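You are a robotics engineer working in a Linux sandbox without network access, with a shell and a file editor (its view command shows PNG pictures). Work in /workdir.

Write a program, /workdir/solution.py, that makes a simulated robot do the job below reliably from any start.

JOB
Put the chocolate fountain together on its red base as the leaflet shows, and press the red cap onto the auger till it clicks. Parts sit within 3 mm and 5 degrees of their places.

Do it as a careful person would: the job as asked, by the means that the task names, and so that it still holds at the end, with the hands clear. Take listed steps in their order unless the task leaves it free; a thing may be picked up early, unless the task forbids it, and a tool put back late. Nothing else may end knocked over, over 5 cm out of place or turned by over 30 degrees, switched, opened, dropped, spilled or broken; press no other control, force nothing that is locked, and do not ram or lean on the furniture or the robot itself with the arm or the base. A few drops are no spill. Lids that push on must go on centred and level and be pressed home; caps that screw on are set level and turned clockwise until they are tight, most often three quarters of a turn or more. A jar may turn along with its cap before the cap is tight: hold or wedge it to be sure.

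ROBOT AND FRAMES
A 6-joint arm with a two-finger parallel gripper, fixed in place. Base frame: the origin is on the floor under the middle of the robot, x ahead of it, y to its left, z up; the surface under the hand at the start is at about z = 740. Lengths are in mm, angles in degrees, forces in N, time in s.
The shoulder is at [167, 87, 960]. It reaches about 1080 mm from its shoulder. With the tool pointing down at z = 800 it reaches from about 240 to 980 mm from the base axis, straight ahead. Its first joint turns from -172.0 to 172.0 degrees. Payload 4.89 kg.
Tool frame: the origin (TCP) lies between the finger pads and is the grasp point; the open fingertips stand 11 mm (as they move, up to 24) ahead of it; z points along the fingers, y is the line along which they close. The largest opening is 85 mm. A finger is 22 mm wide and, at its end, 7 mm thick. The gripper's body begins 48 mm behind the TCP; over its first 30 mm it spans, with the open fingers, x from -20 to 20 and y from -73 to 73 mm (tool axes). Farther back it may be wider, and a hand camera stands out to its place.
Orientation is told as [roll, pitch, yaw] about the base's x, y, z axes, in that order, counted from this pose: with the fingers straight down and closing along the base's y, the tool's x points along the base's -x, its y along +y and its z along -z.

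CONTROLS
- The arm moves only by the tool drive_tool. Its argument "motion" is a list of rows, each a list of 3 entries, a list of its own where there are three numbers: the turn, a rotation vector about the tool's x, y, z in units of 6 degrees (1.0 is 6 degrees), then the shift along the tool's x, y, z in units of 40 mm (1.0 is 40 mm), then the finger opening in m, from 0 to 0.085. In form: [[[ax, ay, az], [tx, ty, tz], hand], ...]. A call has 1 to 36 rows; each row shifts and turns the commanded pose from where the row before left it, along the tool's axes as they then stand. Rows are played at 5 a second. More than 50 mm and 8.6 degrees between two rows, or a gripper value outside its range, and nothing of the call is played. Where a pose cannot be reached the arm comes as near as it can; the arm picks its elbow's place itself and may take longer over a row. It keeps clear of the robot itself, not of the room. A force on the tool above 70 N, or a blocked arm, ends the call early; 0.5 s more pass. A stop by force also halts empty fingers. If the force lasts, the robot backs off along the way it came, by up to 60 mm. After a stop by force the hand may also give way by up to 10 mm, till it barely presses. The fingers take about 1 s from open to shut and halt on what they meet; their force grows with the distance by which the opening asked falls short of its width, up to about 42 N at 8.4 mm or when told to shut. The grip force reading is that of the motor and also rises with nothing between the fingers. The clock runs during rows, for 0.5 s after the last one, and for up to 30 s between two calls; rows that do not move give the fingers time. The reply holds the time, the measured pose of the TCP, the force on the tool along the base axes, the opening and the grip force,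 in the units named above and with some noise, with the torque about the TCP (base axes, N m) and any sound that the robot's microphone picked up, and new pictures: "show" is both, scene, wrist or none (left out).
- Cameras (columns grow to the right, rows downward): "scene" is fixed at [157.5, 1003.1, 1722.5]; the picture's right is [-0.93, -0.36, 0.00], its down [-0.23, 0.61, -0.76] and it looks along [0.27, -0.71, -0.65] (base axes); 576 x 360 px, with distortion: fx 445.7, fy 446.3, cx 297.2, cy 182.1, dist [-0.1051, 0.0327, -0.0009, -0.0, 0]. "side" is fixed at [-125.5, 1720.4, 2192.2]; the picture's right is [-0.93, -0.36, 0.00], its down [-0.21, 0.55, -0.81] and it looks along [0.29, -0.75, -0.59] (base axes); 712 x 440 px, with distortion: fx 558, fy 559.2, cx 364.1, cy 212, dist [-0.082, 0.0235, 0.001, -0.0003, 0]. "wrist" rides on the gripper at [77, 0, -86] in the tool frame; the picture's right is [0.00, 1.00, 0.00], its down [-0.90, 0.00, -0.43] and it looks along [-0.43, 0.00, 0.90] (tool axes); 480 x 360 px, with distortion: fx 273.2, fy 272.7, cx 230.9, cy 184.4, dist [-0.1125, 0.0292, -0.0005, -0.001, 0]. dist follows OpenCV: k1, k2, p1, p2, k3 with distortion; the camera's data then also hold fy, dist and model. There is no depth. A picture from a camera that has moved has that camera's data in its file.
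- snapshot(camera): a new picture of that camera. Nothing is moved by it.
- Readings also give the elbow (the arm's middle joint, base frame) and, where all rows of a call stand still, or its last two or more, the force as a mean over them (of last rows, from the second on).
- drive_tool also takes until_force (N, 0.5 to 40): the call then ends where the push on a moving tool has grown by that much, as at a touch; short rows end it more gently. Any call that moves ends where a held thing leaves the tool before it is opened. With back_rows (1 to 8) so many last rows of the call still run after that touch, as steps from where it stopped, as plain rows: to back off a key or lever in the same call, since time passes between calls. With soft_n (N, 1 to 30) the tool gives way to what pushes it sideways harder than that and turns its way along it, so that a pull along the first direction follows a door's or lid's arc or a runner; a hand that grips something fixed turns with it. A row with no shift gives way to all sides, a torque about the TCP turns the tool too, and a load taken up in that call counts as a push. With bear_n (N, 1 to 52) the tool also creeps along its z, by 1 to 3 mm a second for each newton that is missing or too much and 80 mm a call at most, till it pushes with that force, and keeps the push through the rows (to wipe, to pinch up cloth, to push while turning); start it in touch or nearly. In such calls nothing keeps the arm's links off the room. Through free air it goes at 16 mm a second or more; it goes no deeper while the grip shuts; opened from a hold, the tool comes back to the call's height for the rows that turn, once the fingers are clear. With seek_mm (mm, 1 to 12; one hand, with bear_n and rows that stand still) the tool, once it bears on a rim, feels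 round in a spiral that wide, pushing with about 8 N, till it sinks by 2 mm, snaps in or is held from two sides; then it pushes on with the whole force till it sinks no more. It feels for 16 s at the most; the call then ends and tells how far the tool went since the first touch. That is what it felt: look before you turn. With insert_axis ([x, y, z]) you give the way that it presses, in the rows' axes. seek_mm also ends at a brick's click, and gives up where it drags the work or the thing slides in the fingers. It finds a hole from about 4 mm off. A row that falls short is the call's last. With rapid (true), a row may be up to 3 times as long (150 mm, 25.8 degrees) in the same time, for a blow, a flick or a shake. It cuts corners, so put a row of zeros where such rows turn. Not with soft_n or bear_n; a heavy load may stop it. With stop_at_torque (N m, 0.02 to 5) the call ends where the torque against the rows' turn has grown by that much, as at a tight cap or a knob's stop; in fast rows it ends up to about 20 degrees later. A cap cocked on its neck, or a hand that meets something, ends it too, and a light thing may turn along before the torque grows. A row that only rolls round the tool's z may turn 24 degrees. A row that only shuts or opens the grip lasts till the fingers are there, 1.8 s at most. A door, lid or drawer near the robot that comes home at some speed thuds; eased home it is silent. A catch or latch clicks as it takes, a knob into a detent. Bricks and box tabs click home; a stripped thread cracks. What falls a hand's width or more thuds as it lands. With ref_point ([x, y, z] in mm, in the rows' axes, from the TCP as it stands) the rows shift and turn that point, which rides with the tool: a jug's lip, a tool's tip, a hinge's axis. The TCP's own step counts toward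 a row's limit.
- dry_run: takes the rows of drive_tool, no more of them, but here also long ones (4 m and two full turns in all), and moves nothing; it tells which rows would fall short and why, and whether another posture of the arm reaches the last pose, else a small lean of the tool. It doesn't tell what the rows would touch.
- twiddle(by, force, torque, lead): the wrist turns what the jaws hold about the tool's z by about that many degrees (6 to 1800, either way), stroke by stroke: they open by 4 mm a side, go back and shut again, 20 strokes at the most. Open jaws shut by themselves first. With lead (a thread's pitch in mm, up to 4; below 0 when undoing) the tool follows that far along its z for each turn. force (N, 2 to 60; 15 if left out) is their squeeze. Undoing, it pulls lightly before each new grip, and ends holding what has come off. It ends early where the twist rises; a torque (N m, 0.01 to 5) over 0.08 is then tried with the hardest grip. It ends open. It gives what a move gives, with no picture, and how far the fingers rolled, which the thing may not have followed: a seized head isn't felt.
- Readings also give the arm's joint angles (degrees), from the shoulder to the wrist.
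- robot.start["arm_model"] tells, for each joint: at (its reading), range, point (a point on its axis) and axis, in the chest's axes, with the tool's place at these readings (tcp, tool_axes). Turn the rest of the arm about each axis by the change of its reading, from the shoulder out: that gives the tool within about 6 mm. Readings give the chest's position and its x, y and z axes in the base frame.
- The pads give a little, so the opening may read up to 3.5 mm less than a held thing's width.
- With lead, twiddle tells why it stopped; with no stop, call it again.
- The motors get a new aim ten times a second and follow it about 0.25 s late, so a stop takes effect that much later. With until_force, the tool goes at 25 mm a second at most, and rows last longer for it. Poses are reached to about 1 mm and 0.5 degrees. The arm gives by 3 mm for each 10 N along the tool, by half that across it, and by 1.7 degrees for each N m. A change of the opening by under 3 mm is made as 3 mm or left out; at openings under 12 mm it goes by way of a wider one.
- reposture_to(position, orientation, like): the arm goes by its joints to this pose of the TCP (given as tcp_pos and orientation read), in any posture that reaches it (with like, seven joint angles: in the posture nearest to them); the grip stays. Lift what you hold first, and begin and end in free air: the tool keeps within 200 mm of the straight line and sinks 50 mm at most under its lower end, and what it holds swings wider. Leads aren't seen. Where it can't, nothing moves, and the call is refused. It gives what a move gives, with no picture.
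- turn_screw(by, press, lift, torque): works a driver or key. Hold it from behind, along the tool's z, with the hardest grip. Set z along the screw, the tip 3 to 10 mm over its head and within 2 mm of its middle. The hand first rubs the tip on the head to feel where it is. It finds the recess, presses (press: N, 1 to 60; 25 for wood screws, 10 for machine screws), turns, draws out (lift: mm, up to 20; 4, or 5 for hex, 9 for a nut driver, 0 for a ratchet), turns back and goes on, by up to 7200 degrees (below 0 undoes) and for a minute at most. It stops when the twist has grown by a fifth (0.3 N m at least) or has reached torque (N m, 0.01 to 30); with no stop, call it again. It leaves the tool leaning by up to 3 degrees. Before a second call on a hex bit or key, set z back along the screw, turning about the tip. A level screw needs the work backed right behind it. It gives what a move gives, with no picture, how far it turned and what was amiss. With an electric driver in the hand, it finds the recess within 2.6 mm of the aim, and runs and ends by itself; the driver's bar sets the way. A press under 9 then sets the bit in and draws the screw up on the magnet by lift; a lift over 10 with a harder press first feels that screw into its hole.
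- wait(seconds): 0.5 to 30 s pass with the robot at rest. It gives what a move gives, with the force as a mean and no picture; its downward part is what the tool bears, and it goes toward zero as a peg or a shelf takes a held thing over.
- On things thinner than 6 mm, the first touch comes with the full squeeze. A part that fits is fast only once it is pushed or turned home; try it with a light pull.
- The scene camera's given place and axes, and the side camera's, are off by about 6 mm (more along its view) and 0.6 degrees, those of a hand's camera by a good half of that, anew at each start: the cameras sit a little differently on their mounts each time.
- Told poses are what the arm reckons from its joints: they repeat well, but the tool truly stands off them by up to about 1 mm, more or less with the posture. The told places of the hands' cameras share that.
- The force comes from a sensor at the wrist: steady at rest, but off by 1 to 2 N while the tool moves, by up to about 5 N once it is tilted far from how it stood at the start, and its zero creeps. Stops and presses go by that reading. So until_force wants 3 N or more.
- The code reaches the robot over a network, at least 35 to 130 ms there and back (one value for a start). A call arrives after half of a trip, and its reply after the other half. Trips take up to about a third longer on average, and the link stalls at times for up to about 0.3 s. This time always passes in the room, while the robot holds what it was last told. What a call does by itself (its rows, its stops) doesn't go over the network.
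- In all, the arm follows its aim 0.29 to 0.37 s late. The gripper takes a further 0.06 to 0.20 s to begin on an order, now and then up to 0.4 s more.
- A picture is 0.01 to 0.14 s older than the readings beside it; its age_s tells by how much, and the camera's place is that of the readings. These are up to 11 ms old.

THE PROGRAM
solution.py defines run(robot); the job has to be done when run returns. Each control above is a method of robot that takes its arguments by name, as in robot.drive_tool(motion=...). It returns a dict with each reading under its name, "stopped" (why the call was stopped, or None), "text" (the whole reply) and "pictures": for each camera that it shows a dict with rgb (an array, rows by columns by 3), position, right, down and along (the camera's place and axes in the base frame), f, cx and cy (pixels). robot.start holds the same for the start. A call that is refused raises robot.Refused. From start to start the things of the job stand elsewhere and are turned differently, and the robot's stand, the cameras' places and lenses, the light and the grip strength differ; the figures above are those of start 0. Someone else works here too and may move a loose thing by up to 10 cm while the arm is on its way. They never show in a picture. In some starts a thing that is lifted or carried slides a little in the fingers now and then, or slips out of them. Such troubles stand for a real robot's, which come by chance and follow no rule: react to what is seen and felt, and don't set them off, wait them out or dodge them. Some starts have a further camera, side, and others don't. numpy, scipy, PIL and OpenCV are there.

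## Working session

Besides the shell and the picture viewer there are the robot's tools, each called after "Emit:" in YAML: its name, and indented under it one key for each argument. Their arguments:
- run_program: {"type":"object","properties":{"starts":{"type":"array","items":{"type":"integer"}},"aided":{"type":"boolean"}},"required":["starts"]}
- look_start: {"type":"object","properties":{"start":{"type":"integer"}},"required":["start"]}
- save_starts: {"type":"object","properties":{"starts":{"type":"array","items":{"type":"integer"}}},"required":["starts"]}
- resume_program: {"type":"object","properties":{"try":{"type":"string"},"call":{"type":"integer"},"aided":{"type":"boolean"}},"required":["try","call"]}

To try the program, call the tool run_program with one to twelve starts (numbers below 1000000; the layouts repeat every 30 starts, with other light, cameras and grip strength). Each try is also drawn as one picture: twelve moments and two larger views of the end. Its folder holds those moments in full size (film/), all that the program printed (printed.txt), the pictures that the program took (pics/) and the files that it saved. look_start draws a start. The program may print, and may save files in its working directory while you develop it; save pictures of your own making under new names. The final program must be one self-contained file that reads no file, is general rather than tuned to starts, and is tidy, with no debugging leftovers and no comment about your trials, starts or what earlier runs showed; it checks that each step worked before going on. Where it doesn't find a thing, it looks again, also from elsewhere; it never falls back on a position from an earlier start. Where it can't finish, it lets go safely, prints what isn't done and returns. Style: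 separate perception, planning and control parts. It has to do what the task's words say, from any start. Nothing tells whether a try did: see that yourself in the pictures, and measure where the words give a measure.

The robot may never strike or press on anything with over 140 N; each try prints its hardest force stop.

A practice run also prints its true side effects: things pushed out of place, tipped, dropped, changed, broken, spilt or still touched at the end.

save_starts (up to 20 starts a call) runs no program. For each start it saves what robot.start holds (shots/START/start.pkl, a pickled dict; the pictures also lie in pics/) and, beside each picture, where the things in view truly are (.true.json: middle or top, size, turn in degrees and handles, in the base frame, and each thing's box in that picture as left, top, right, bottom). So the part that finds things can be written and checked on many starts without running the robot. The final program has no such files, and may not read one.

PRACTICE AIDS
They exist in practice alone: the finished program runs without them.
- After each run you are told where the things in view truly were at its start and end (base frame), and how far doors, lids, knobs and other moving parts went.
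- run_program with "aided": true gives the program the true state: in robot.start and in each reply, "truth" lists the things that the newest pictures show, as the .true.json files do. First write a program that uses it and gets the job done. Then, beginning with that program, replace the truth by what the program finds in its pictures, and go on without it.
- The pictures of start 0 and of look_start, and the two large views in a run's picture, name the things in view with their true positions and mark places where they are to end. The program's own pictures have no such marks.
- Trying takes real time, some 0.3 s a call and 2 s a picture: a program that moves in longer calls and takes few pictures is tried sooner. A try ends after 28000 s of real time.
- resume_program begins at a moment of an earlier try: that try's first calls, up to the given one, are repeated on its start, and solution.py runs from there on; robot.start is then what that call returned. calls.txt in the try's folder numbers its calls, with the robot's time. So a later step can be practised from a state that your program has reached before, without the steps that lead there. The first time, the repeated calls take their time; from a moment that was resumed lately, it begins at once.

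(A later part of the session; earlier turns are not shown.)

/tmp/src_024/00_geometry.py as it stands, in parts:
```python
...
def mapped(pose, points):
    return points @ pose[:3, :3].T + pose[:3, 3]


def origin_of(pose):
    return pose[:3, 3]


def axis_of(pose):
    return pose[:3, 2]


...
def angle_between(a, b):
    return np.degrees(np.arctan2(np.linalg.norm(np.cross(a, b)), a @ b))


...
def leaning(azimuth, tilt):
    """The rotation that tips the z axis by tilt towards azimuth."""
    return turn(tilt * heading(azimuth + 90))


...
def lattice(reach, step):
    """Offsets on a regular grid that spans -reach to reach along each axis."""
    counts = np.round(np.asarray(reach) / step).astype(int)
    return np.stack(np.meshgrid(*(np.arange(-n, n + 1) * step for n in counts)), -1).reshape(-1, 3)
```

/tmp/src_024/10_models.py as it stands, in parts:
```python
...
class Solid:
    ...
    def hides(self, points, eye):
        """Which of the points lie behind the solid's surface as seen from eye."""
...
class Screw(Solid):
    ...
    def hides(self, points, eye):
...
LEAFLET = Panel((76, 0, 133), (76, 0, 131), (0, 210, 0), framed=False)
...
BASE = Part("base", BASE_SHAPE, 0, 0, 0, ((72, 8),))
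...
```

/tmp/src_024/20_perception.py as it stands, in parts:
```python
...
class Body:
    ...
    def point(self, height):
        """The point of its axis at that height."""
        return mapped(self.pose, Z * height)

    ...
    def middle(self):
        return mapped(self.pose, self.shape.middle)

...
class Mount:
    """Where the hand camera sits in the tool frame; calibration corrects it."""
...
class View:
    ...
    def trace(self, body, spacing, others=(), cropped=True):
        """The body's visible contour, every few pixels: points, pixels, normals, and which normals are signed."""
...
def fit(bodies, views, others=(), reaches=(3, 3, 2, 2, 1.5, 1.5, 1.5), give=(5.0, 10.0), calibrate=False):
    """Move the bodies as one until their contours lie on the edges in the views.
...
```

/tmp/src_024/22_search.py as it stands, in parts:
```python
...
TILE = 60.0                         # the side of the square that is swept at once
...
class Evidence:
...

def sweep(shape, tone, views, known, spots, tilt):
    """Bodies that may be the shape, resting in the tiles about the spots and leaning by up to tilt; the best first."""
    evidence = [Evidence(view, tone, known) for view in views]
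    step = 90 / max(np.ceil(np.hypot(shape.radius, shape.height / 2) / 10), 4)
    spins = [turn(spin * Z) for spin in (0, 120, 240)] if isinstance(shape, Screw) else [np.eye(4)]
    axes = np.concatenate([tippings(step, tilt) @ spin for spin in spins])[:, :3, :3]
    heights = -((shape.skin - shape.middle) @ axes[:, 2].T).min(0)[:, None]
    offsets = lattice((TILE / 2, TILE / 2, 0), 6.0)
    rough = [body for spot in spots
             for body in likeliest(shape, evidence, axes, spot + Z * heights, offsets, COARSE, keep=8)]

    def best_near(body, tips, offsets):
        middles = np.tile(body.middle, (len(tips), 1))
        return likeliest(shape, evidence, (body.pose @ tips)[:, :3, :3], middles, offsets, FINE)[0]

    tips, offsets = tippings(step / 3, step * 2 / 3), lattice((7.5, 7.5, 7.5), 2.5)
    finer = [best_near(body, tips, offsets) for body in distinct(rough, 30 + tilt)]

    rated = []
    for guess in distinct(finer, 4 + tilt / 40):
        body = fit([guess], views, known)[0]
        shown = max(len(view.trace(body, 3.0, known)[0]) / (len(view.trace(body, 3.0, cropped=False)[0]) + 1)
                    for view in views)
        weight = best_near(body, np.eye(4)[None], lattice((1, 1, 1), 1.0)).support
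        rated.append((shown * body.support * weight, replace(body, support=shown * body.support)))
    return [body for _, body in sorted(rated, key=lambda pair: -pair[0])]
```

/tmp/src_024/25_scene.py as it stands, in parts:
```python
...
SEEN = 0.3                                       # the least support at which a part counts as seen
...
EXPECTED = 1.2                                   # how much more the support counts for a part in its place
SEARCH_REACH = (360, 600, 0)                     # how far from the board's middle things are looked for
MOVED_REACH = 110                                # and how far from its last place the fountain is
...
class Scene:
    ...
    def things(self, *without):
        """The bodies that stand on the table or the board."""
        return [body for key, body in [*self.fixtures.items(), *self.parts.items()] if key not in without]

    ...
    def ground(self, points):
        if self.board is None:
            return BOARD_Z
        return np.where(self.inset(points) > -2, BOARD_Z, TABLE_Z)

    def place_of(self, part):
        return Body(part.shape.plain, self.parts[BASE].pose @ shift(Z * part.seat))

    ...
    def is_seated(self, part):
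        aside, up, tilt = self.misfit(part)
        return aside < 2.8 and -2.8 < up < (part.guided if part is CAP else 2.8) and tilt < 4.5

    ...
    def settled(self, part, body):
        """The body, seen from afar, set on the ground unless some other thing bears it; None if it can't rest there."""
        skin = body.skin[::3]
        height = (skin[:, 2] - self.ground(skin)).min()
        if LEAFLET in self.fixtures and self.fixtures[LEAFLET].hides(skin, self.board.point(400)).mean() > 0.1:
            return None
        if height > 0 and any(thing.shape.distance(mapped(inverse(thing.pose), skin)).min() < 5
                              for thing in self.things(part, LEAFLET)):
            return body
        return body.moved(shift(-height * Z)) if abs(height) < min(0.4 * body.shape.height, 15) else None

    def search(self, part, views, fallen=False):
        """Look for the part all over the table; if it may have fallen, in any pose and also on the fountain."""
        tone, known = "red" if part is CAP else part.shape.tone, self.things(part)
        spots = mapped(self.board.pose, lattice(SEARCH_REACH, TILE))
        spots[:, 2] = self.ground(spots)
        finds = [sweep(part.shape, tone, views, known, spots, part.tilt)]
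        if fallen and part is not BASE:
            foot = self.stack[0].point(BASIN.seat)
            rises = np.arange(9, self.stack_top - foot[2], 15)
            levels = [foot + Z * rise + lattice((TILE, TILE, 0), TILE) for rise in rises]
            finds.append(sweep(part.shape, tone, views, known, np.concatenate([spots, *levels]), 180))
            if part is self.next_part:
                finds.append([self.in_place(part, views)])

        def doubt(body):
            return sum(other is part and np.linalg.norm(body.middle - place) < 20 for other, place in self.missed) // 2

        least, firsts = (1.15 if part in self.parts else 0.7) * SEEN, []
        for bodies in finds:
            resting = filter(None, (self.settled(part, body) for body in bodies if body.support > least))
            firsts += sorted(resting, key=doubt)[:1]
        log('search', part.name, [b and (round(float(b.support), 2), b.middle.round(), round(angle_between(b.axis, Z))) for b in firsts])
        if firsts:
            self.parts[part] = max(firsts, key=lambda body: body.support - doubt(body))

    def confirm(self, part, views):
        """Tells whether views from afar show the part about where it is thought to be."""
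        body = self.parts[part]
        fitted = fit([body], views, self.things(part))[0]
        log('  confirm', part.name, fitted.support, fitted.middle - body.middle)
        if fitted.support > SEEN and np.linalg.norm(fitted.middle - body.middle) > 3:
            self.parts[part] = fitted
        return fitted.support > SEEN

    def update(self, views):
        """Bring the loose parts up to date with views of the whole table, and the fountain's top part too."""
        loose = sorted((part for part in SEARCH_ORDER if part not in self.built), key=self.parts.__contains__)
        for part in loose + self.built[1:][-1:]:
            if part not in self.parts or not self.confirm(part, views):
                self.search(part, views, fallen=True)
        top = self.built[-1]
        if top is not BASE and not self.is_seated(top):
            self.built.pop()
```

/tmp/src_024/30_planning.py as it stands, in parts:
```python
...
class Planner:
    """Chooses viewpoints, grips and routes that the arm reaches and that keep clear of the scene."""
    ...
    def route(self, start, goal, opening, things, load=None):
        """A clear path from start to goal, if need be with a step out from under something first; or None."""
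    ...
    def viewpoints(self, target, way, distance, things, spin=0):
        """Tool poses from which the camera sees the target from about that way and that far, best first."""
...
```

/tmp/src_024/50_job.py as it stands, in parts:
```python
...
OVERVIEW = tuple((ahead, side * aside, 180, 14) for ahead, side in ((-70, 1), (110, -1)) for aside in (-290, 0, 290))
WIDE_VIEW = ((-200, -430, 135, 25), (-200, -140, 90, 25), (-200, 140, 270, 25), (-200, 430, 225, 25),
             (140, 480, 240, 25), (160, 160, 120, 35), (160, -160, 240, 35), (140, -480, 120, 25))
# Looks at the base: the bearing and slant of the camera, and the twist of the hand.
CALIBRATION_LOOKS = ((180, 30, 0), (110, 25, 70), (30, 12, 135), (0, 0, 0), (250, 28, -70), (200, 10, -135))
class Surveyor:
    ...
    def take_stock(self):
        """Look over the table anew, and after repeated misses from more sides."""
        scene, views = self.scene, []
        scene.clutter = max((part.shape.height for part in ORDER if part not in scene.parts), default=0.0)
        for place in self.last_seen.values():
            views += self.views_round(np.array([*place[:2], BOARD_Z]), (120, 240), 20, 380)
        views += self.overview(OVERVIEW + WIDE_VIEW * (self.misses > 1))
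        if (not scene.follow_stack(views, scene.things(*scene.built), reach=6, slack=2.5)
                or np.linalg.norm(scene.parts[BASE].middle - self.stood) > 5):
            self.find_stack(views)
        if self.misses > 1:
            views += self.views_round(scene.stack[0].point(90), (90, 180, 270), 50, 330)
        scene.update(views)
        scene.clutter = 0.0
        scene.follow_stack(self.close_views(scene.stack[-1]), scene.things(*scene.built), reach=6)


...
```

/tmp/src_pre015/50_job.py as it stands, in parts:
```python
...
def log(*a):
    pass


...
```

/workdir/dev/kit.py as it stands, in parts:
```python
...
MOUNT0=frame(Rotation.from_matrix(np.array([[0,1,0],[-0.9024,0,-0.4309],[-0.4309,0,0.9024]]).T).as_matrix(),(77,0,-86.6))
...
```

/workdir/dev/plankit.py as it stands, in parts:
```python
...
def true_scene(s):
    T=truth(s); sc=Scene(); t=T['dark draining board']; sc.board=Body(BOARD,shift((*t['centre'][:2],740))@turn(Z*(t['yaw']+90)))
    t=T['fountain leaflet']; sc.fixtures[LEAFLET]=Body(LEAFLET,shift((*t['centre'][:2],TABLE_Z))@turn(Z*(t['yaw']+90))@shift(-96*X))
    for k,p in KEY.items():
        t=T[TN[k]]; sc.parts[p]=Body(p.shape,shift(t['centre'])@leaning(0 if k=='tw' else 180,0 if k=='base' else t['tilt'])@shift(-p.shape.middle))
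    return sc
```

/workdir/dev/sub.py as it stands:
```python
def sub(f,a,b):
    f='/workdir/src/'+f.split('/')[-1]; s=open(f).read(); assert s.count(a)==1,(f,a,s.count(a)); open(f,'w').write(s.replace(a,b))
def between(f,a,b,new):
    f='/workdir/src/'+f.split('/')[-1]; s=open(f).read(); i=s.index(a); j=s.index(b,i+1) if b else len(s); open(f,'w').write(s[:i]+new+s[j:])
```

View /workdir/v/a.png

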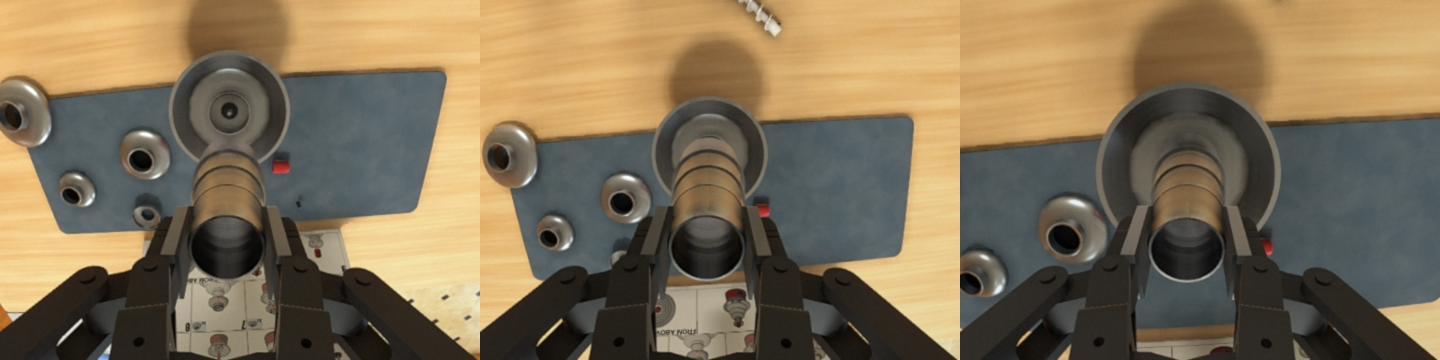

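```bash
cd /workdir; python - <<'EOF'
exec(open('/workdir/dev/sub.py').read())
sub('22_search.py','''        shown = max(len(view.trace(body, 3.0, known)[0]) / (len(view.trace(body, 3.0, cropped=False)[0]) + 1)
                    for view in views)
        weight = best_near(body, np.eye(4)[None], lattice((1, 1, 1), 1.0)).support
        rated.append((shown * body.support * weight, replace(body, support=shown * body.support)))
''','''        support = body.support * share_shown(body, views, known)
        weight = best_near(body, np.eye(4)[None], lattice((1, 1, 1), 1.0)).support
        rated.append((support * weight, replace(body, support=support)))
''')
sub('22_search.py','''def sweep(shape''','''def share_shown(body, views, others):
    """How much of the body's contour is in sight in the best of the views."""
    return max(len(view.trace(body, 3.0, others)[0]) / (len(view.trace(body, 3.0, cropped=False)[0]) + 1)
               for view in views)


def sweep(shape''')
sub('25_scene.py','''        if LEAFLET in self.fixtures and self.fixtures[LEAFLET].hides(skin, self.board.point(400)).mean() > 0.1:
''','''        if self.behind_leaflet(skin).mean() > 0.1:
''')
sub('25_scene.py','''    def place_of(self, part):''','''    def behind_leaflet(self, points):
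        if LEAFLET not in self.fixtures:
            return np.zeros(len(points), bool)
        return self.fixtures[LEAFLET].hides(points, self.board.point(400))

    def place_of(self, part):''')
sub('25_scene.py','''        spots[:, 2] = self.ground(spots)
        finds''','''        spots[:, 2] = self.ground(spots)
        spots = spots[~self.behind_leaflet(spots + 15 * Z - TILE / 2 * self.board.pose[:3, 0])]
        finds''')
sub('25_scene.py','''            finds.append(sweep(part.shape, tone, views, known, np.concatenate([spots, *levels]), 180))
''','''            finds += [sweep(part.shape, tone, views, known, places, 180) for places in (spots, np.concatenate(levels))]
''')
sub('25_scene.py','''            self.parts[part] = max(firsts, key=lambda body: body.support - doubt(body))
''','''            self.parts[part] = max(firsts, key=lambda body: body.support - doubt(body))
        return bool(firsts)
''')
sub('25_scene.py','''        """Look for the part all over the table; if it may have fallen, in any pose and also on the fountain."""
''','''        """Look for the part all over the table; tells whether it was found.

        If it may have fallen, it is looked for in any pose, and also on the fountain.
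        """
''')
between('25_scene.py','    def confirm(self',None,'''    def confirm(self, part, views):
        """How well views from afar show the part about where it is thought to be."""
        body = self.parts[part]
        fitted = fit([body], views, self.things(part))[0]
        log('  confirm', part.name, fitted.support, fitted.middle - body.middle)
        if fitted.support > SEEN and np.linalg.norm(fitted.middle - body.middle) > 3:
            self.parts[part] = fitted
        return fitted.support

    def update(self, views):
        """Bring the parts up to date with views of the whole table."""
        for part in sorted((part for part in SEARCH_ORDER if part not in self.built), key=self.parts.__contains__):
            if part not in self.parts or self.confirm(part, views) < SEEN:
                self.search(part, views, fallen=True)
        while self.built != [BASE] and not self.stays(self.built[-1], views):
            self.built.pop()

    def stays(self, part, views):
        """Tells whether the fountain's top part is still in its place, as it may have been knocked off."""
        support = self.confirm(part, views)
        if support < SEEN and not self.search(part, views, fallen=True):
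            if support < SEEN / 2 and share_shown(self.parts[part], views, self.things(part)) > 0.7:
                del self.parts[part]
        return part in self.parts and self.is_seated(part)
''')
sub('25_scene.py','SEARCH_REACH = (360, 600, 0) ','SEARCH_REACH = (420, 660, 0) ')
sub('50_job.py','''# Looks at the base:''','''OUTSKIRTS = ((-130, -560, 90, 30), (-330, -300, 30, 30), (-330, 0, 0, 30), (-330, 300, 330, 30), (-130, 560, 270, 30))
# Looks at the base:''')
sub('50_job.py','''OVERVIEW + WIDE_VIEW * (self.misses > 1))''','''OVERVIEW + WIDE_VIEW * (self.misses > 1) + OUTSKIRTS * (self.misses > 3))''')
EOF
cat > dev/t_looks.py <<'EOF'
exec(open('/workdir/dev/plankit.py').read())
class A: pass
for s in range(30):
    sc=true_scene(s); sc.clutter=152.; m=Mount(MOUNT0); pl=Planner(st,sc,m); out=[]; cur=None
    for ahead,aside,bearing,slant in OVERVIEW+WIDE_VIEW+OUTSKIRTS+OVERVIEW[:1]:
        target=mapped(sc.board.pose,np.array([ahead,aside,0])); way=axis_of(leaning(bearing,slant)); got=None
        for k,tool in enumerate(pl.viewpoints(target,way,420,sc.things())):
            if cur is None or pl.route(cur,tool,85,sc.things()): got=tool; break
        if got is None: out.append('NONE')
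        else: cur=got; out.append(str(k)+':%d'%angle_between(origin_of(got@MOUNT0)-target,way))
    print(s,sc.board.middle[:2].round(),' '.join(out[14:]), 'NONE' in out[:14])
EOF
python dev/t_looks.py
```

```text
0 [605.  62.] 0:0 0:0 0:0 0:0 0:0 0:0 False
1 [750.  49.] 0:0 0:0 0:0 0:0 0:0 0:0 False
2 [702.  14.] 0:0 0:0 0:0 0:0 0:0 0:0 False
3 [705. 150.] 0:0 0:0 0:0 0:0 0:0 0:0 False
4 [650. 166.] 0:0 0:0 0:0 0:0 0:0 0:0 False
5 [743. 216.] 0:0 0:0 0:0 0:0 0:0 0:0 False
6 [701. 185.] 0:0 0:0 0:0 0:0 0:0 0:0 False
7 [704.  32.] 0:0 0:0 0:0 0:0 0:0 0:0 False
8 [658.  37.] 0:0 0:0 0:0 0:0 0:0 0:0 False
9 [728. 218.] 0:0 0:0 0:0 0:0 0:0 0:0 False
10 [591.  70.] 0:0 0:0 0:0 0:0 0:0 0:0 False
11 [757. 200.] 0:0 0:0 0:0 0:0 0:0 0:0 False
12 [656. 202.] 0:0 0:0 0:0 0:0 0:0 0:0 False
13 [755.  17.] 0:0 0:0 0:0 0:0 0:0 0:0 False
14 [599.   4.] 0:0 0:0 0:0 0:0 0:0 0:0 False
15 [753. 192.] 0:0 0:0 0:0 0:0 0:0 0:0 False
16 [713. 236.] 0:0 0:0 0:0 0:0 0:0 0:0 False
17 [605.   0.] 0:0 0:0 0:0 0:0 0:0 0:0 False
18 [806. 119.] 0:0 0:0 0:0 0:0 0:0 0:0 False
19 [655.  50.] 0:0 0:0 0:0 0:0 0:0 0:0 False
20 [659. 209.] 0:0 0:0 0:0 0:0 0:0 0:0 False
21 [597. 198.] 0:0 0:0 0:0 0:0 0:0 0:0 False
22 [698. 128.] 0:0 0:0 0:0 0:0 0:0 0:0 False
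23 [603. 104.] 0:0 0:0 0:0 0:0 0:0 0:0 False
24 [611.  88.] 0:0 0:0 0:0 0:0 0:0 0:0 False
25 [764. 131.] 0:0 0:0 0:0 0:0 0:0 0:0 False
26 [755. 152.] 0:0 0:0 0:0 0:0 0:0 0:0 False
27 [617. 251.] 0:0 0:0 0:0 0:0 0:0 0:0 False
28 [765.  62.] 0:0 0:0 0:0 0:0 0:0 0:0 False
29 [755. 151.] 0:0 0:0 0:0 0:0 0:0 0:0 False
```

```bash
cd /workdir && ls && cat build.sh && wc -l src/*
```

```text
build.sh
dev
mont.py
pics
runs
shots
solution.py
src
start0
tab.py
v
#!/bin/sh
# build.sh [extra files]: concatenates src/*.py (and dev extras) into solution.py; without extras the log lines go
cd /workdir && python - "$@" <<'PY'
import sys, glob, re
text = '\n\n\n'.join(open(f).read().strip('\n') for f in sorted(glob.glob('src/*.py'))) + '\n'
if sys.argv[1:]:
    text += ''.join(open(f).read() for f in sys.argv[1:])
else:
    text = re.sub(r'(?m)^ +log\(.*\n', '', text)
compile(text, 'solution.py', 'exec')
open('solution.py', 'w').write(text)
PY
    98 src/00_geometry.py
   258 src/10_models.py
   261 src/20_perception.py
   120 src/22_search.py
   285 src/25_scene.py
   361 src/30_planning.py
    79 src/40_control.py
   506 src/50_job.py
  1968 total
```

```bash
cd /workdir && cat src/22_search.py src/25_scene.py
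```

```text
# ======================================================================================
# Perception: sweeping the pictures for a shape in any pose
# ======================================================================================

ASPECTS = tippings(15)[:, :3, 2]    # the ways of looking at a shape for which its contour is tabulated
SAMPLES = 56                        # points of a tabulated contour
SLANTS = 16                         # directions of an edge that are told apart
CHANCE = 0.2                        # how well an edge is matched by chance
COARSE, FINE = 2, 1                 # how many pixels go into a cell of a map of evidence
MARGIN = 48                         # cells added round such a map
TILE = 60.0                         # the side of the square that is swept at once


@cache
def contour_table(shape):
    """For each aspect: points of the shape's contour about its middle, their tangents and their bright sides."""
    table = np.zeros((len(ASPECTS), 3, SAMPLES, 3))
    for entry, way in zip(table, ASPECTS):
        eye = shape.middle + 400 * way
        points, tangents, bright = shape.contour(eye, 2.0)
        run = np.cumsum(np.linalg.norm(np.cross(tangents, way), axis=1) * ~shape.hides(points, eye))
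        if run.any():
            chosen = np.searchsorted(run, (np.arange(SAMPLES) + 0.5) / SAMPLES * run[-1])
            entry[:] = points[chosen] - shape.middle, tangents[chosen], bright[chosen]
    return table


class Evidence:
    """How much each pixel of a view speaks for an edge of each slant that no known body explains."""

    def __init__(self, view, tone, known):
        self.view, edges = view, view.layer(tone).edges[..., 2:]
        free, strength = view.unobstructed.reshape(edges.shape[:2]), np.linalg.norm(edges, axis=-1)
        unexplained = np.uint8(free & (strength > 0.05))
        for body in known:
            for column, row in view.trace(body, 3.0, [other for other in known if other is not body])[1]:
                cv2.circle(unexplained, (round(column), round(row)), 2, 0, -1)
        at = np.nonzero(unexplained)
        self.maps = {cell: np.zeros((SLANTS * 3 // 2, *(np.array(free.shape) // cell + 2 * MARGIN)), np.int8)
                     for cell in (COARSE, FINE)}
        for layer in range(SLANTS * 3 // 2):    # first the edges whose bright side is known, then the others
            cosine, agreement = unit(edges[at]) @ heading(360 * layer / SLANTS)[:2], np.zeros_like(strength)
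            agreement[at] = np.maximum(cosine, 0) ** 8 if layer < SLANTS else np.maximum(2 * cosine ** 2 - 1, 0) ** 2
            for cell, maps in self.maps.items():
                spread = cv2.GaussianBlur(agreement * strength, (0, 0), 1.5 * cell) * 3.75 * cell
                percent = 100 * (np.minimum(spread, 1) - CHANCE) * free
                maps[layer, MARGIN:-MARGIN, MARGIN:-MARGIN] = percent[::cell, ::cell]

    def covers(self, point):
        return np.abs(self.view.project(point) / self.view.centre - 1).max() < 1.3

    def weigh(self, shape, axes, middles, offsets, cell):
        """How much speaks for the shape in each pose (axes, middle), shifted by each of the offsets."""
        view, maps, centre = self.view, self.maps[cell], middles.mean(0)
        ways = np.einsum("nij,ni->nj", axes, origin_of(view.camera) - middles)
        contours = contour_table(shape)[(ways @ ASPECTS.T).argmax(1)] @ axes.transpose(0, 2, 1)[:, None]
        points, tangents, bright = contours[:, 0] + middles[:, None], contours[:, 1], contours[:, 2]
        pixels, along, brighter = view.project(np.array([points, points + 0.1 * tangents, points + 0.1 * bright]))
        normals = (along - pixels)[..., ::-1] * (1, -1)
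        backwards = ((brighter - pixels) * normals).sum(-1) < 0
        slant = np.round((np.arctan2(normals[..., 1], normals[..., 0]) / np.pi + backwards) * SLANTS / 2) % SLANTS
        _, rows, columns = maps.shape
        place = np.clip(np.round(pixels / cell) + MARGIN, MARGIN / 2, np.array([columns, rows]) - MARGIN / 2 - 1)
        slide = np.round((view.project(centre + offsets) - view.project(centre)) / cell).clip(-MARGIN / 2, MARGIN / 2)
        index = np.where(bright.any(-1), slant, SLANTS + slant % (SLANTS / 2)) * rows * columns + place @ (1, columns)
        values = maps.ravel().take(index.astype(int)[..., None] + (slide @ (1, columns)).astype(int))
        return np.maximum(values.sum(1, np.int16), 0) / (100 * SAMPLES)


def likeliest(shape, evidence, axes, middles, offsets, cell, keep=1):
    """The poses for which most speaks, as bodies."""
    weights = [each.weigh(shape, axes, middles, offsets, cell) for each in evidence if each.covers(middles.mean(0))]
    scores = sum(weights, np.zeros((len(axes), len(offsets)))) / np.sqrt(max(len(weights), 1))
    places, best = middles + offsets[scores.argmax(1)], scores.max(1)
    return [Body(shape, frame(axes[k], places[k]) @ shift(-shape.middle), best[k]) for k in np.argsort(-best)[:keep]]


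def distinct(bodies, keep):
    """The best supported of the bodies, without near repeats."""
    kept = []
    for body in sorted(bodies, key=lambda body: -body.support):
        if len(kept) < keep and all(np.linalg.norm(body.middle - other.middle) > 12 or body.axis @ other.axis < 0.9
                                    for other in kept):
            kept.append(body)
    return kept


def share_shown(body, views, others):
    """How much of the body's contour is in sight in the best of the views."""
    return max(len(view.trace(body, 3.0, others)[0]) / (len(view.trace(body, 3.0, cropped=False)[0]) + 1)
               for view in views)


def sweep(shape, tone, views, known, spots, tilt):
    """Bodies that may be the shape, resting in the tiles about the spots and leaning by up to tilt; the best first."""
    evidence = [Evidence(view, tone, known) for view in views]
    step = 90 / max(np.ceil(np.hypot(shape.radius, shape.height / 2) / 10), 4)
    spins = [turn(spin * Z) for spin in (0, 120, 240)] if isinstance(shape, Screw) else [np.eye(4)]
    axes = np.concatenate([tippings(step, tilt) @ spin for spin in spins])[:, :3, :3]
    heights = -((shape.skin - shape.middle) @ axes[:, 2].T).min(0)[:, None]
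    offsets = lattice((TILE / 2, TILE / 2, 0), 6.0)
    rough = [body for spot in spots
             for body in likeliest(shape, evidence, axes, spot + Z * heights, offsets, COARSE, keep=8)]

    def best_near(body, tips, offsets):
        middles = np.tile(body.middle, (len(tips), 1))
        return likeliest(shape, evidence, (body.pose @ tips)[:, :3, :3], middles, offsets, FINE)[0]

    tips, offsets = tippings(step / 3, step * 2 / 3), lattice((7.5, 7.5, 7.5), 2.5)
    finer = [best_near(body, tips, offsets) for body in distinct(rough, 30 + tilt)]

    rated = []
    for guess in distinct(finer, 4 + tilt / 40):
        body = fit([guess], views, known)[0]
        support = body.support * share_shown(body, views, known)
        weight = best_near(body, np.eye(4)[None], lattice((1, 1, 1), 1.0)).support
        rated.append((support * weight, replace(body, support=support)))
    return [body for _, body in sorted(rated, key=lambda pair: -pair[0])]

# ======================================================================================
# Perception: finding the things and keeping track of them
# ======================================================================================

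SEEN = 0.3                                       # the least support at which a part counts as seen
ON_A_TOP = (20.0, 20.0, 0.01, 0.01, 0.01, 5.0)   # the give of a thing that can only slide and swivel
BETWEEN_PADS = (2.0, 0.3, 2.0, 0.1, 2.0, 0.1)    # and of one that is held, in the tool frame
EXPECTED = 1.2                                   # how much more the support counts for a part in its place
SEARCH_REACH = (420, 660, 0)                     # how far from the board's middle things are looked for
MOVED_REACH = 110                                # and how far from its last place the fountain is
SEARCH_ORDER = (BASIN, LARGE_TIER, MIDDLE_TIER, SMALL_TIER, CROWN, AUGER, CAP, TOWER)


def pin_down(guess, views, others):
    """The body near a rough guess, which may be off by 12 mm and 15 degrees; a fallen one also end for end."""
    tips = [np.eye(4)] + [turn(9 * heading(azimuth), guess.middle) for azimuth in range(0, 360, 60)]
    if isinstance(guess.shape, Screw):
        tips = [turn(spin * guess.axis, guess.middle) for spin in range(0, 360, 30)]
    rough = best_matches([guess.moved(tip) for tip in tips], views, lattice((12.5, 12.5, 10), 2.5), 1.5, keep=2,
                         others=others)
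    best = best_fit(rough, views, others)
    if best.axis[2] < 0.9:
        alike = [fit([replace(best, pose=best.pose @ motion)], views, others)[0] for motion in best.shape.lookalikes]
        best = max([best, *alike], key=lambda body: sum(support_in(view, body, others) for view in views))
    return best


def best_fit(guesses, views, others, **options):
    return max((fit([guess], views, others, **options)[0] for guess in guesses), key=lambda body: body.support)


def support_in(view, body, others):
    """How well one view bears out the body, which the arm's own errors may put a millimetre off."""
    return fit([body], [view], others, reaches=(3.5, 2, 1.5), give=(1.0, 0.3))[0].support


def centred(load, planned):
    """The load as the shutting pads leave it: midway between them, and square to them."""
    if abs(planned.axis[1]) > 0.5:
        return replace(planned, shape=planned.shape.plain)
    pose = aligned(load.pose, unit(load.axis * (1, 0, 1)), load.middle * (1, 0, 1))
    return Body(load.shape.plain, pose @ shift(-load.shape.middle))


def held_body(view, load, hung, others):
    """Where the view shows the load in the tool frame; it has hung along hung, and now hangs as in the view.

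    It has most likely slid downwards, if at all.  A swing between the pads has to fit far better,
    and can't be told on a load as small as the cap.  Gives None if neither fits.
    """
    others, views = [other.moved(inverse(view.tool)) for other in others], [view.seen_from(np.eye(4))]
    ways = unit(np.linspace(hung, -view.tool[2, :3], 5) * (1, 0, 1))
    offsets = np.concatenate([np.arange(-1, 20, 0.5)[:, None] * way for way in ways])
    scores = match(load, views, offsets, 1.5, spacing=3.0, others=others, held=True)
    slid = load.moved(shift(offsets[np.argmax(scores * (1 - np.linalg.norm(offsets, axis=1) / 125))]))
    support = fit([slid], views, others, give=(0.3, 0.15))[0].support
    if load.extent > 25:
        pinch = Z * (fingertip(view.opening) - 8)
        guesses = [load.moved(turn(swing * Y, pinch)) for swing in np.arange(-30, 31, 2.5)]
        guesses = best_matches(guesses, views, lattice((12, 0, 12), 1.5), 3.0, keep=3, others=others, held=True)
        swung = best_fit([*guesses, slid], views, others, reaches=(5, 4, 3, 2, 2, 1.5, 1.5), give=BETWEEN_PADS)
        log('  slid/swung', support, swung.support)
        if swung.support > max(1.5 * support, SEEN):
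            return swung
    log('  slid', support)
    return slid if support > 0.8 * SEEN else load if support > 0.6 * SEEN else None


class Scene:
    """What is known of the things on the table."""

    def __init__(self):
        self.board, self.fixtures, self.parts, self.built = None, {}, {}, [BASE]
        self.clutter = AUGER_SHAPE.height    # how high things may stand that have not been found yet
        self.missed = []                     # parts, and places where a close look did not show them

    @property
    def stack(self):
        return [self.parts[part] for part in self.built]

    @property
    def stack_top(self):
        return max(body.point(body.shape.height)[2] for body in self.stack)

    @property
    def next_part(self):
        return next((part for part in ORDER if part not in self.built), None)

    def things(self, *without):
        """The bodies that stand on the table or the board."""
        return [body for key, body in [*self.fixtures.items(), *self.parts.items()] if key not in without]

    def inset(self, points):
        """How far the points are inside the board's outline."""
        return (BOARD.halves.sum(0) - np.abs(mapped(inverse(self.board.pose), points)))[..., :2].min(-1)

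    def ground(self, points):
        if self.board is None:
            return BOARD_Z
        return np.where(self.inset(points) > -2, BOARD_Z, TABLE_Z)

    def behind_leaflet(self, points):
        if LEAFLET not in self.fixtures:
            return np.zeros(len(points), bool)
        return self.fixtures[LEAFLET].hides(points, self.board.point(400))

    def place_of(self, part):
        return Body(part.shape.plain, self.parts[BASE].pose @ shift(Z * part.seat))

    def misfit(self, part):
        """How far the part is from its place: sideways, upwards, and in degrees."""
        body = self.parts[part].moved(inverse(self.place_of(part).pose))
        x, y, z = body.middle - part.shape.middle
        return np.hypot(x, y), z, angle_between(body.axis, Z)

    def is_on_fountain(self, part):
        return part is not BASE and self.misfit(part)[0] < 15

    def is_seated(self, part):
        aside, up, tilt = self.misfit(part)
        return aside < 2.8 and -2.8 < up < (part.guided if part is CAP else 2.8) and tilt < 4.5

    def add_to_stack(self, part):
        """Take a seated part as one of the built ones, in line with them."""
        place = self.place_of(part)
        self.parts[part] = replace(place, pose=aligned(self.parts[part].pose, place.axis, origin_of(place.pose)))
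        self.built.append(part)

    @property
    def is_upright(self):
        """Whether the base leans by no more than the measurement's error."""
        return angle_between(self.parts[BASE].axis, Z) < 2

    def stand_upright(self):
        """Take the built parts as exactly upright, if they are nearly so."""
        base = self.parts[BASE]
        if self.is_upright:
            righting = aligned(base.pose, Z, base.point(60) - 60 * Z) @ inverse(base.pose)
            self.parts.update(zip(self.built, [body.moved(righting) for body in self.stack]))

    def find_board(self, views, around):
        guesses = [Body(BOARD, shift((*around[:2], TABLE_Z)) @ turn(yaw * Z)) for yaw in range(-20, 21, 4)]
        rough = best_matches(guesses, views, lattice((250, 300, 0), 10.0), 4.0, spacing=24)
        if rough[0].support > 0.35:
            self.board = fit(rough, views, self.things(), reaches=(8, 6, 4, 3, 2), give=ON_A_TOP)[0]
        return self.board

    def find_furniture(self, views):
        """Pin down the board, and find the leaflet behind it."""
        self.find_board(views, self.board.middle)
        behind = self.board.pose @ shift(200 * X)
        guesses = [Body(LEAFLET, behind @ turn(yaw * Z)) for yaw in range(-12, 13, 3)]
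        rough = best_matches(guesses, views, lattice((40, 250, 0), 5.0), 2.5, tone="colour", spacing=10)
        if rough[0].support > 0.35:
            self.fixtures[LEAFLET] = fit(rough, views, self.things(LEAFLET), reaches=(5, 4, 3, 2), give=ON_A_TOP)[0]

    def stack_shift(self, views, others, reach):
        """The shift, up to reach, that lays the widest of the built parts on its edges."""
        widest = max(self.stack, key=lambda body: body.shape.radius)
        found = best_matches([widest], views, lattice((reach, reach, 0), 3.0), 2.5, others=others)[0]
        return shift(found.middle - widest.middle)

    def follow_stack(self, views, others, reach=0.0, slack=0.0):
        """Correct where the built parts stand, if they are off by more than slack.

        Tells whether the views show them within reach of where they were.
        """
        motion, lean = self.stack_shift(views, others, reach), 0.02 if self.is_upright else 0.2
        fitted = fit([body.moved(motion) for body in self.stack], views, others, give=(1.0, 1.0, 0.3, lean, lean, 0.02))
        log('  stack', fitted[0].support, fitted[0].middle - self.stack[0].middle)
        if fitted[0].support > SEEN and np.linalg.norm(fitted[0].middle - self.stack[0].middle) > slack:
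            self.parts.update(zip(self.built, fitted))
        return fitted[0].support > SEEN

    def pin_down_stack(self, views, others, reach):
        """Find anew where the built parts stand and how they lean; tells whether the views show them."""
        base = self.parts[BASE]
        pivot, fits = mapped(self.stack_shift(views, others, reach), base.point(BASIN.seat)), []
        for tip in tippings(6, 6):
            motion = aligned(base.pose, axis_of(tip), pivot - BASIN.seat * axis_of(tip)) @ inverse(base.pose)
            guess = [body.moved(motion) for body in self.stack]
            fits.append(fit(guess, views, others, reaches=(6, 4, 3, 2, 2, 1.5, 1.5)))
        best = max(fits, key=lambda bodies: bodies[0].support)
        log('  pinned stack', best[0].support, best[0].middle - base.middle, best[0].axis)
        if best[0].support > SEEN:
            self.parts.update(zip(self.built, best))
            self.stand_upright()
        return best[0].support > SEEN

    def in_place(self, part, views):
        """The part as the views show it, supposing that it is in its place."""
        return fit([self.place_of(part)], views, self.things(part), give=(1.0, 0.7))[0]

    def measure(self, part, views):
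        """Pin the part down in close views; tells whether they show it."""
        body, benefit = pin_down(self.parts[part], views, self.things(part)), 1.0
        if self.is_on_fountain(part):
            self.follow_stack(views, [] if part in self.built else [body], reach=9)
            seated = self.in_place(part, views)
            log('  seated/free', seated.support, body.support)
            if EXPECTED * seated.support > body.support:
                body, benefit = seated, EXPECTED
        supports = benefit * np.array([support_in(view, body, self.things(part)) for view in views])
        log('inspect', part.name, body.middle, body.axis, supports, 'moved', body.middle - self.parts[part].middle)
        if supports.min() < 0.6 * SEEN or supports.mean() < 0.95 * SEEN:
            return False
        self.parts[part] = body
        return True

    def glimpse(self, part, view):
        """Follow a part that has rolled or slid a little way; tells whether the view shows it."""
        others = self.things(part)
        rough = best_matches([self.parts[part]], [view], lattice((45, 45, 0), 2.5), 1.5, others=others)
        body = fit(rough, [view], others, reaches=(5, 4, 3, 2, 1.5), give=(5, 5, 0.5, 3, 3, 3))[0]
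        log('  glimpse', body.support, body.middle - self.parts[part].middle)
        if body.support > SEEN:
            self.parts[part] = body
        return body.support > SEEN

    def settled(self, part, body):
        """The body, seen from afar, set on the ground unless some other thing bears it; None if it can't rest there."""
        skin = body.skin[::3]
        height = (skin[:, 2] - self.ground(skin)).min()
        if self.behind_leaflet(skin).mean() > 0.1:
            return None
        if height > 0 and any(thing.shape.distance(mapped(inverse(thing.pose), skin)).min() < 5
                              for thing in self.things(part, LEAFLET)):
            return body
        return body.moved(shift(-height * Z)) if abs(height) < min(0.4 * body.shape.height, 15) else None

    def search(self, part, views, fallen=False):
        """Look for the part all over the table; tells whether it was found.

        If it may have fallen, it is looked for in any pose, and also on the fountain.
        """
        tone, known = "red" if part is CAP else part.shape.tone, self.things(part)
        spots = mapped(self.board.pose, lattice(SEARCH_REACH, TILE))
        spots[:, 2] = self.ground(spots)
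        spots = spots[~self.behind_leaflet(spots + 15 * Z - TILE / 2 * self.board.pose[:3, 0])]
        finds = [sweep(part.shape, tone, views, known, spots, part.tilt)]
        if fallen and part is not BASE:
            foot = self.stack[0].point(BASIN.seat)
            rises = np.arange(9, self.stack_top - foot[2], 15)
            levels = [foot + Z * rise + lattice((TILE, TILE, 0), TILE) for rise in rises]
            finds += [sweep(part.shape, tone, views, known, places, 180) for places in (spots, np.concatenate(levels))]
            if part is self.next_part:
                finds.append([self.in_place(part, views)])

        def doubt(body):
            return sum(other is part and np.linalg.norm(body.middle - place) < 20 for other, place in self.missed) // 2

        least, firsts = (1.15 if part in self.parts else 0.7) * SEEN, []
        for bodies in finds:
            resting = filter(None, (self.settled(part, body) for body in bodies if body.support > least))
            firsts += sorted(resting, key=doubt)[:1]
        log('search', part.name, [b and (round(float(b.support), 2), b.middle.round(), round(angle_between(b.axis, Z))) for b in firsts])
        if firsts:
            self.parts[part] = max(firsts, key=lambda body: body.support - doubt(body))
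        return bool(firsts)

    def confirm(self, part, views):
        """How well views from afar show the part about where it is thought to be."""
        body = self.parts[part]
        fitted = fit([body], views, self.things(part))[0]
        log('  confirm', part.name, fitted.support, fitted.middle - body.middle)
        if fitted.support > SEEN and np.linalg.norm(fitted.middle - body.middle) > 3:
            self.parts[part] = fitted
        return fitted.support

    def update(self, views):
        """Bring the parts up to date with views of the whole table."""
        for part in sorted((part for part in SEARCH_ORDER if part not in self.built), key=self.parts.__contains__):
            if part not in self.parts or self.confirm(part, views) < SEEN:
                self.search(part, views, fallen=True)
        while self.built != [BASE] and not self.stays(self.built[-1], views):
            self.built.pop()

    def stays(self, part, views):
        """Tells whether the fountain's top part is still in its place, as it may have been knocked off."""
        support = self.confirm(part, views)
        if support < SEEN and not self.search(part, views, fallen=True):
            if support < SEEN / 2 and share_shown(self.parts[part], views, self.things(part)) > 0.7:
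                del self.parts[part]
        return part in self.parts and self.is_seated(part)
```

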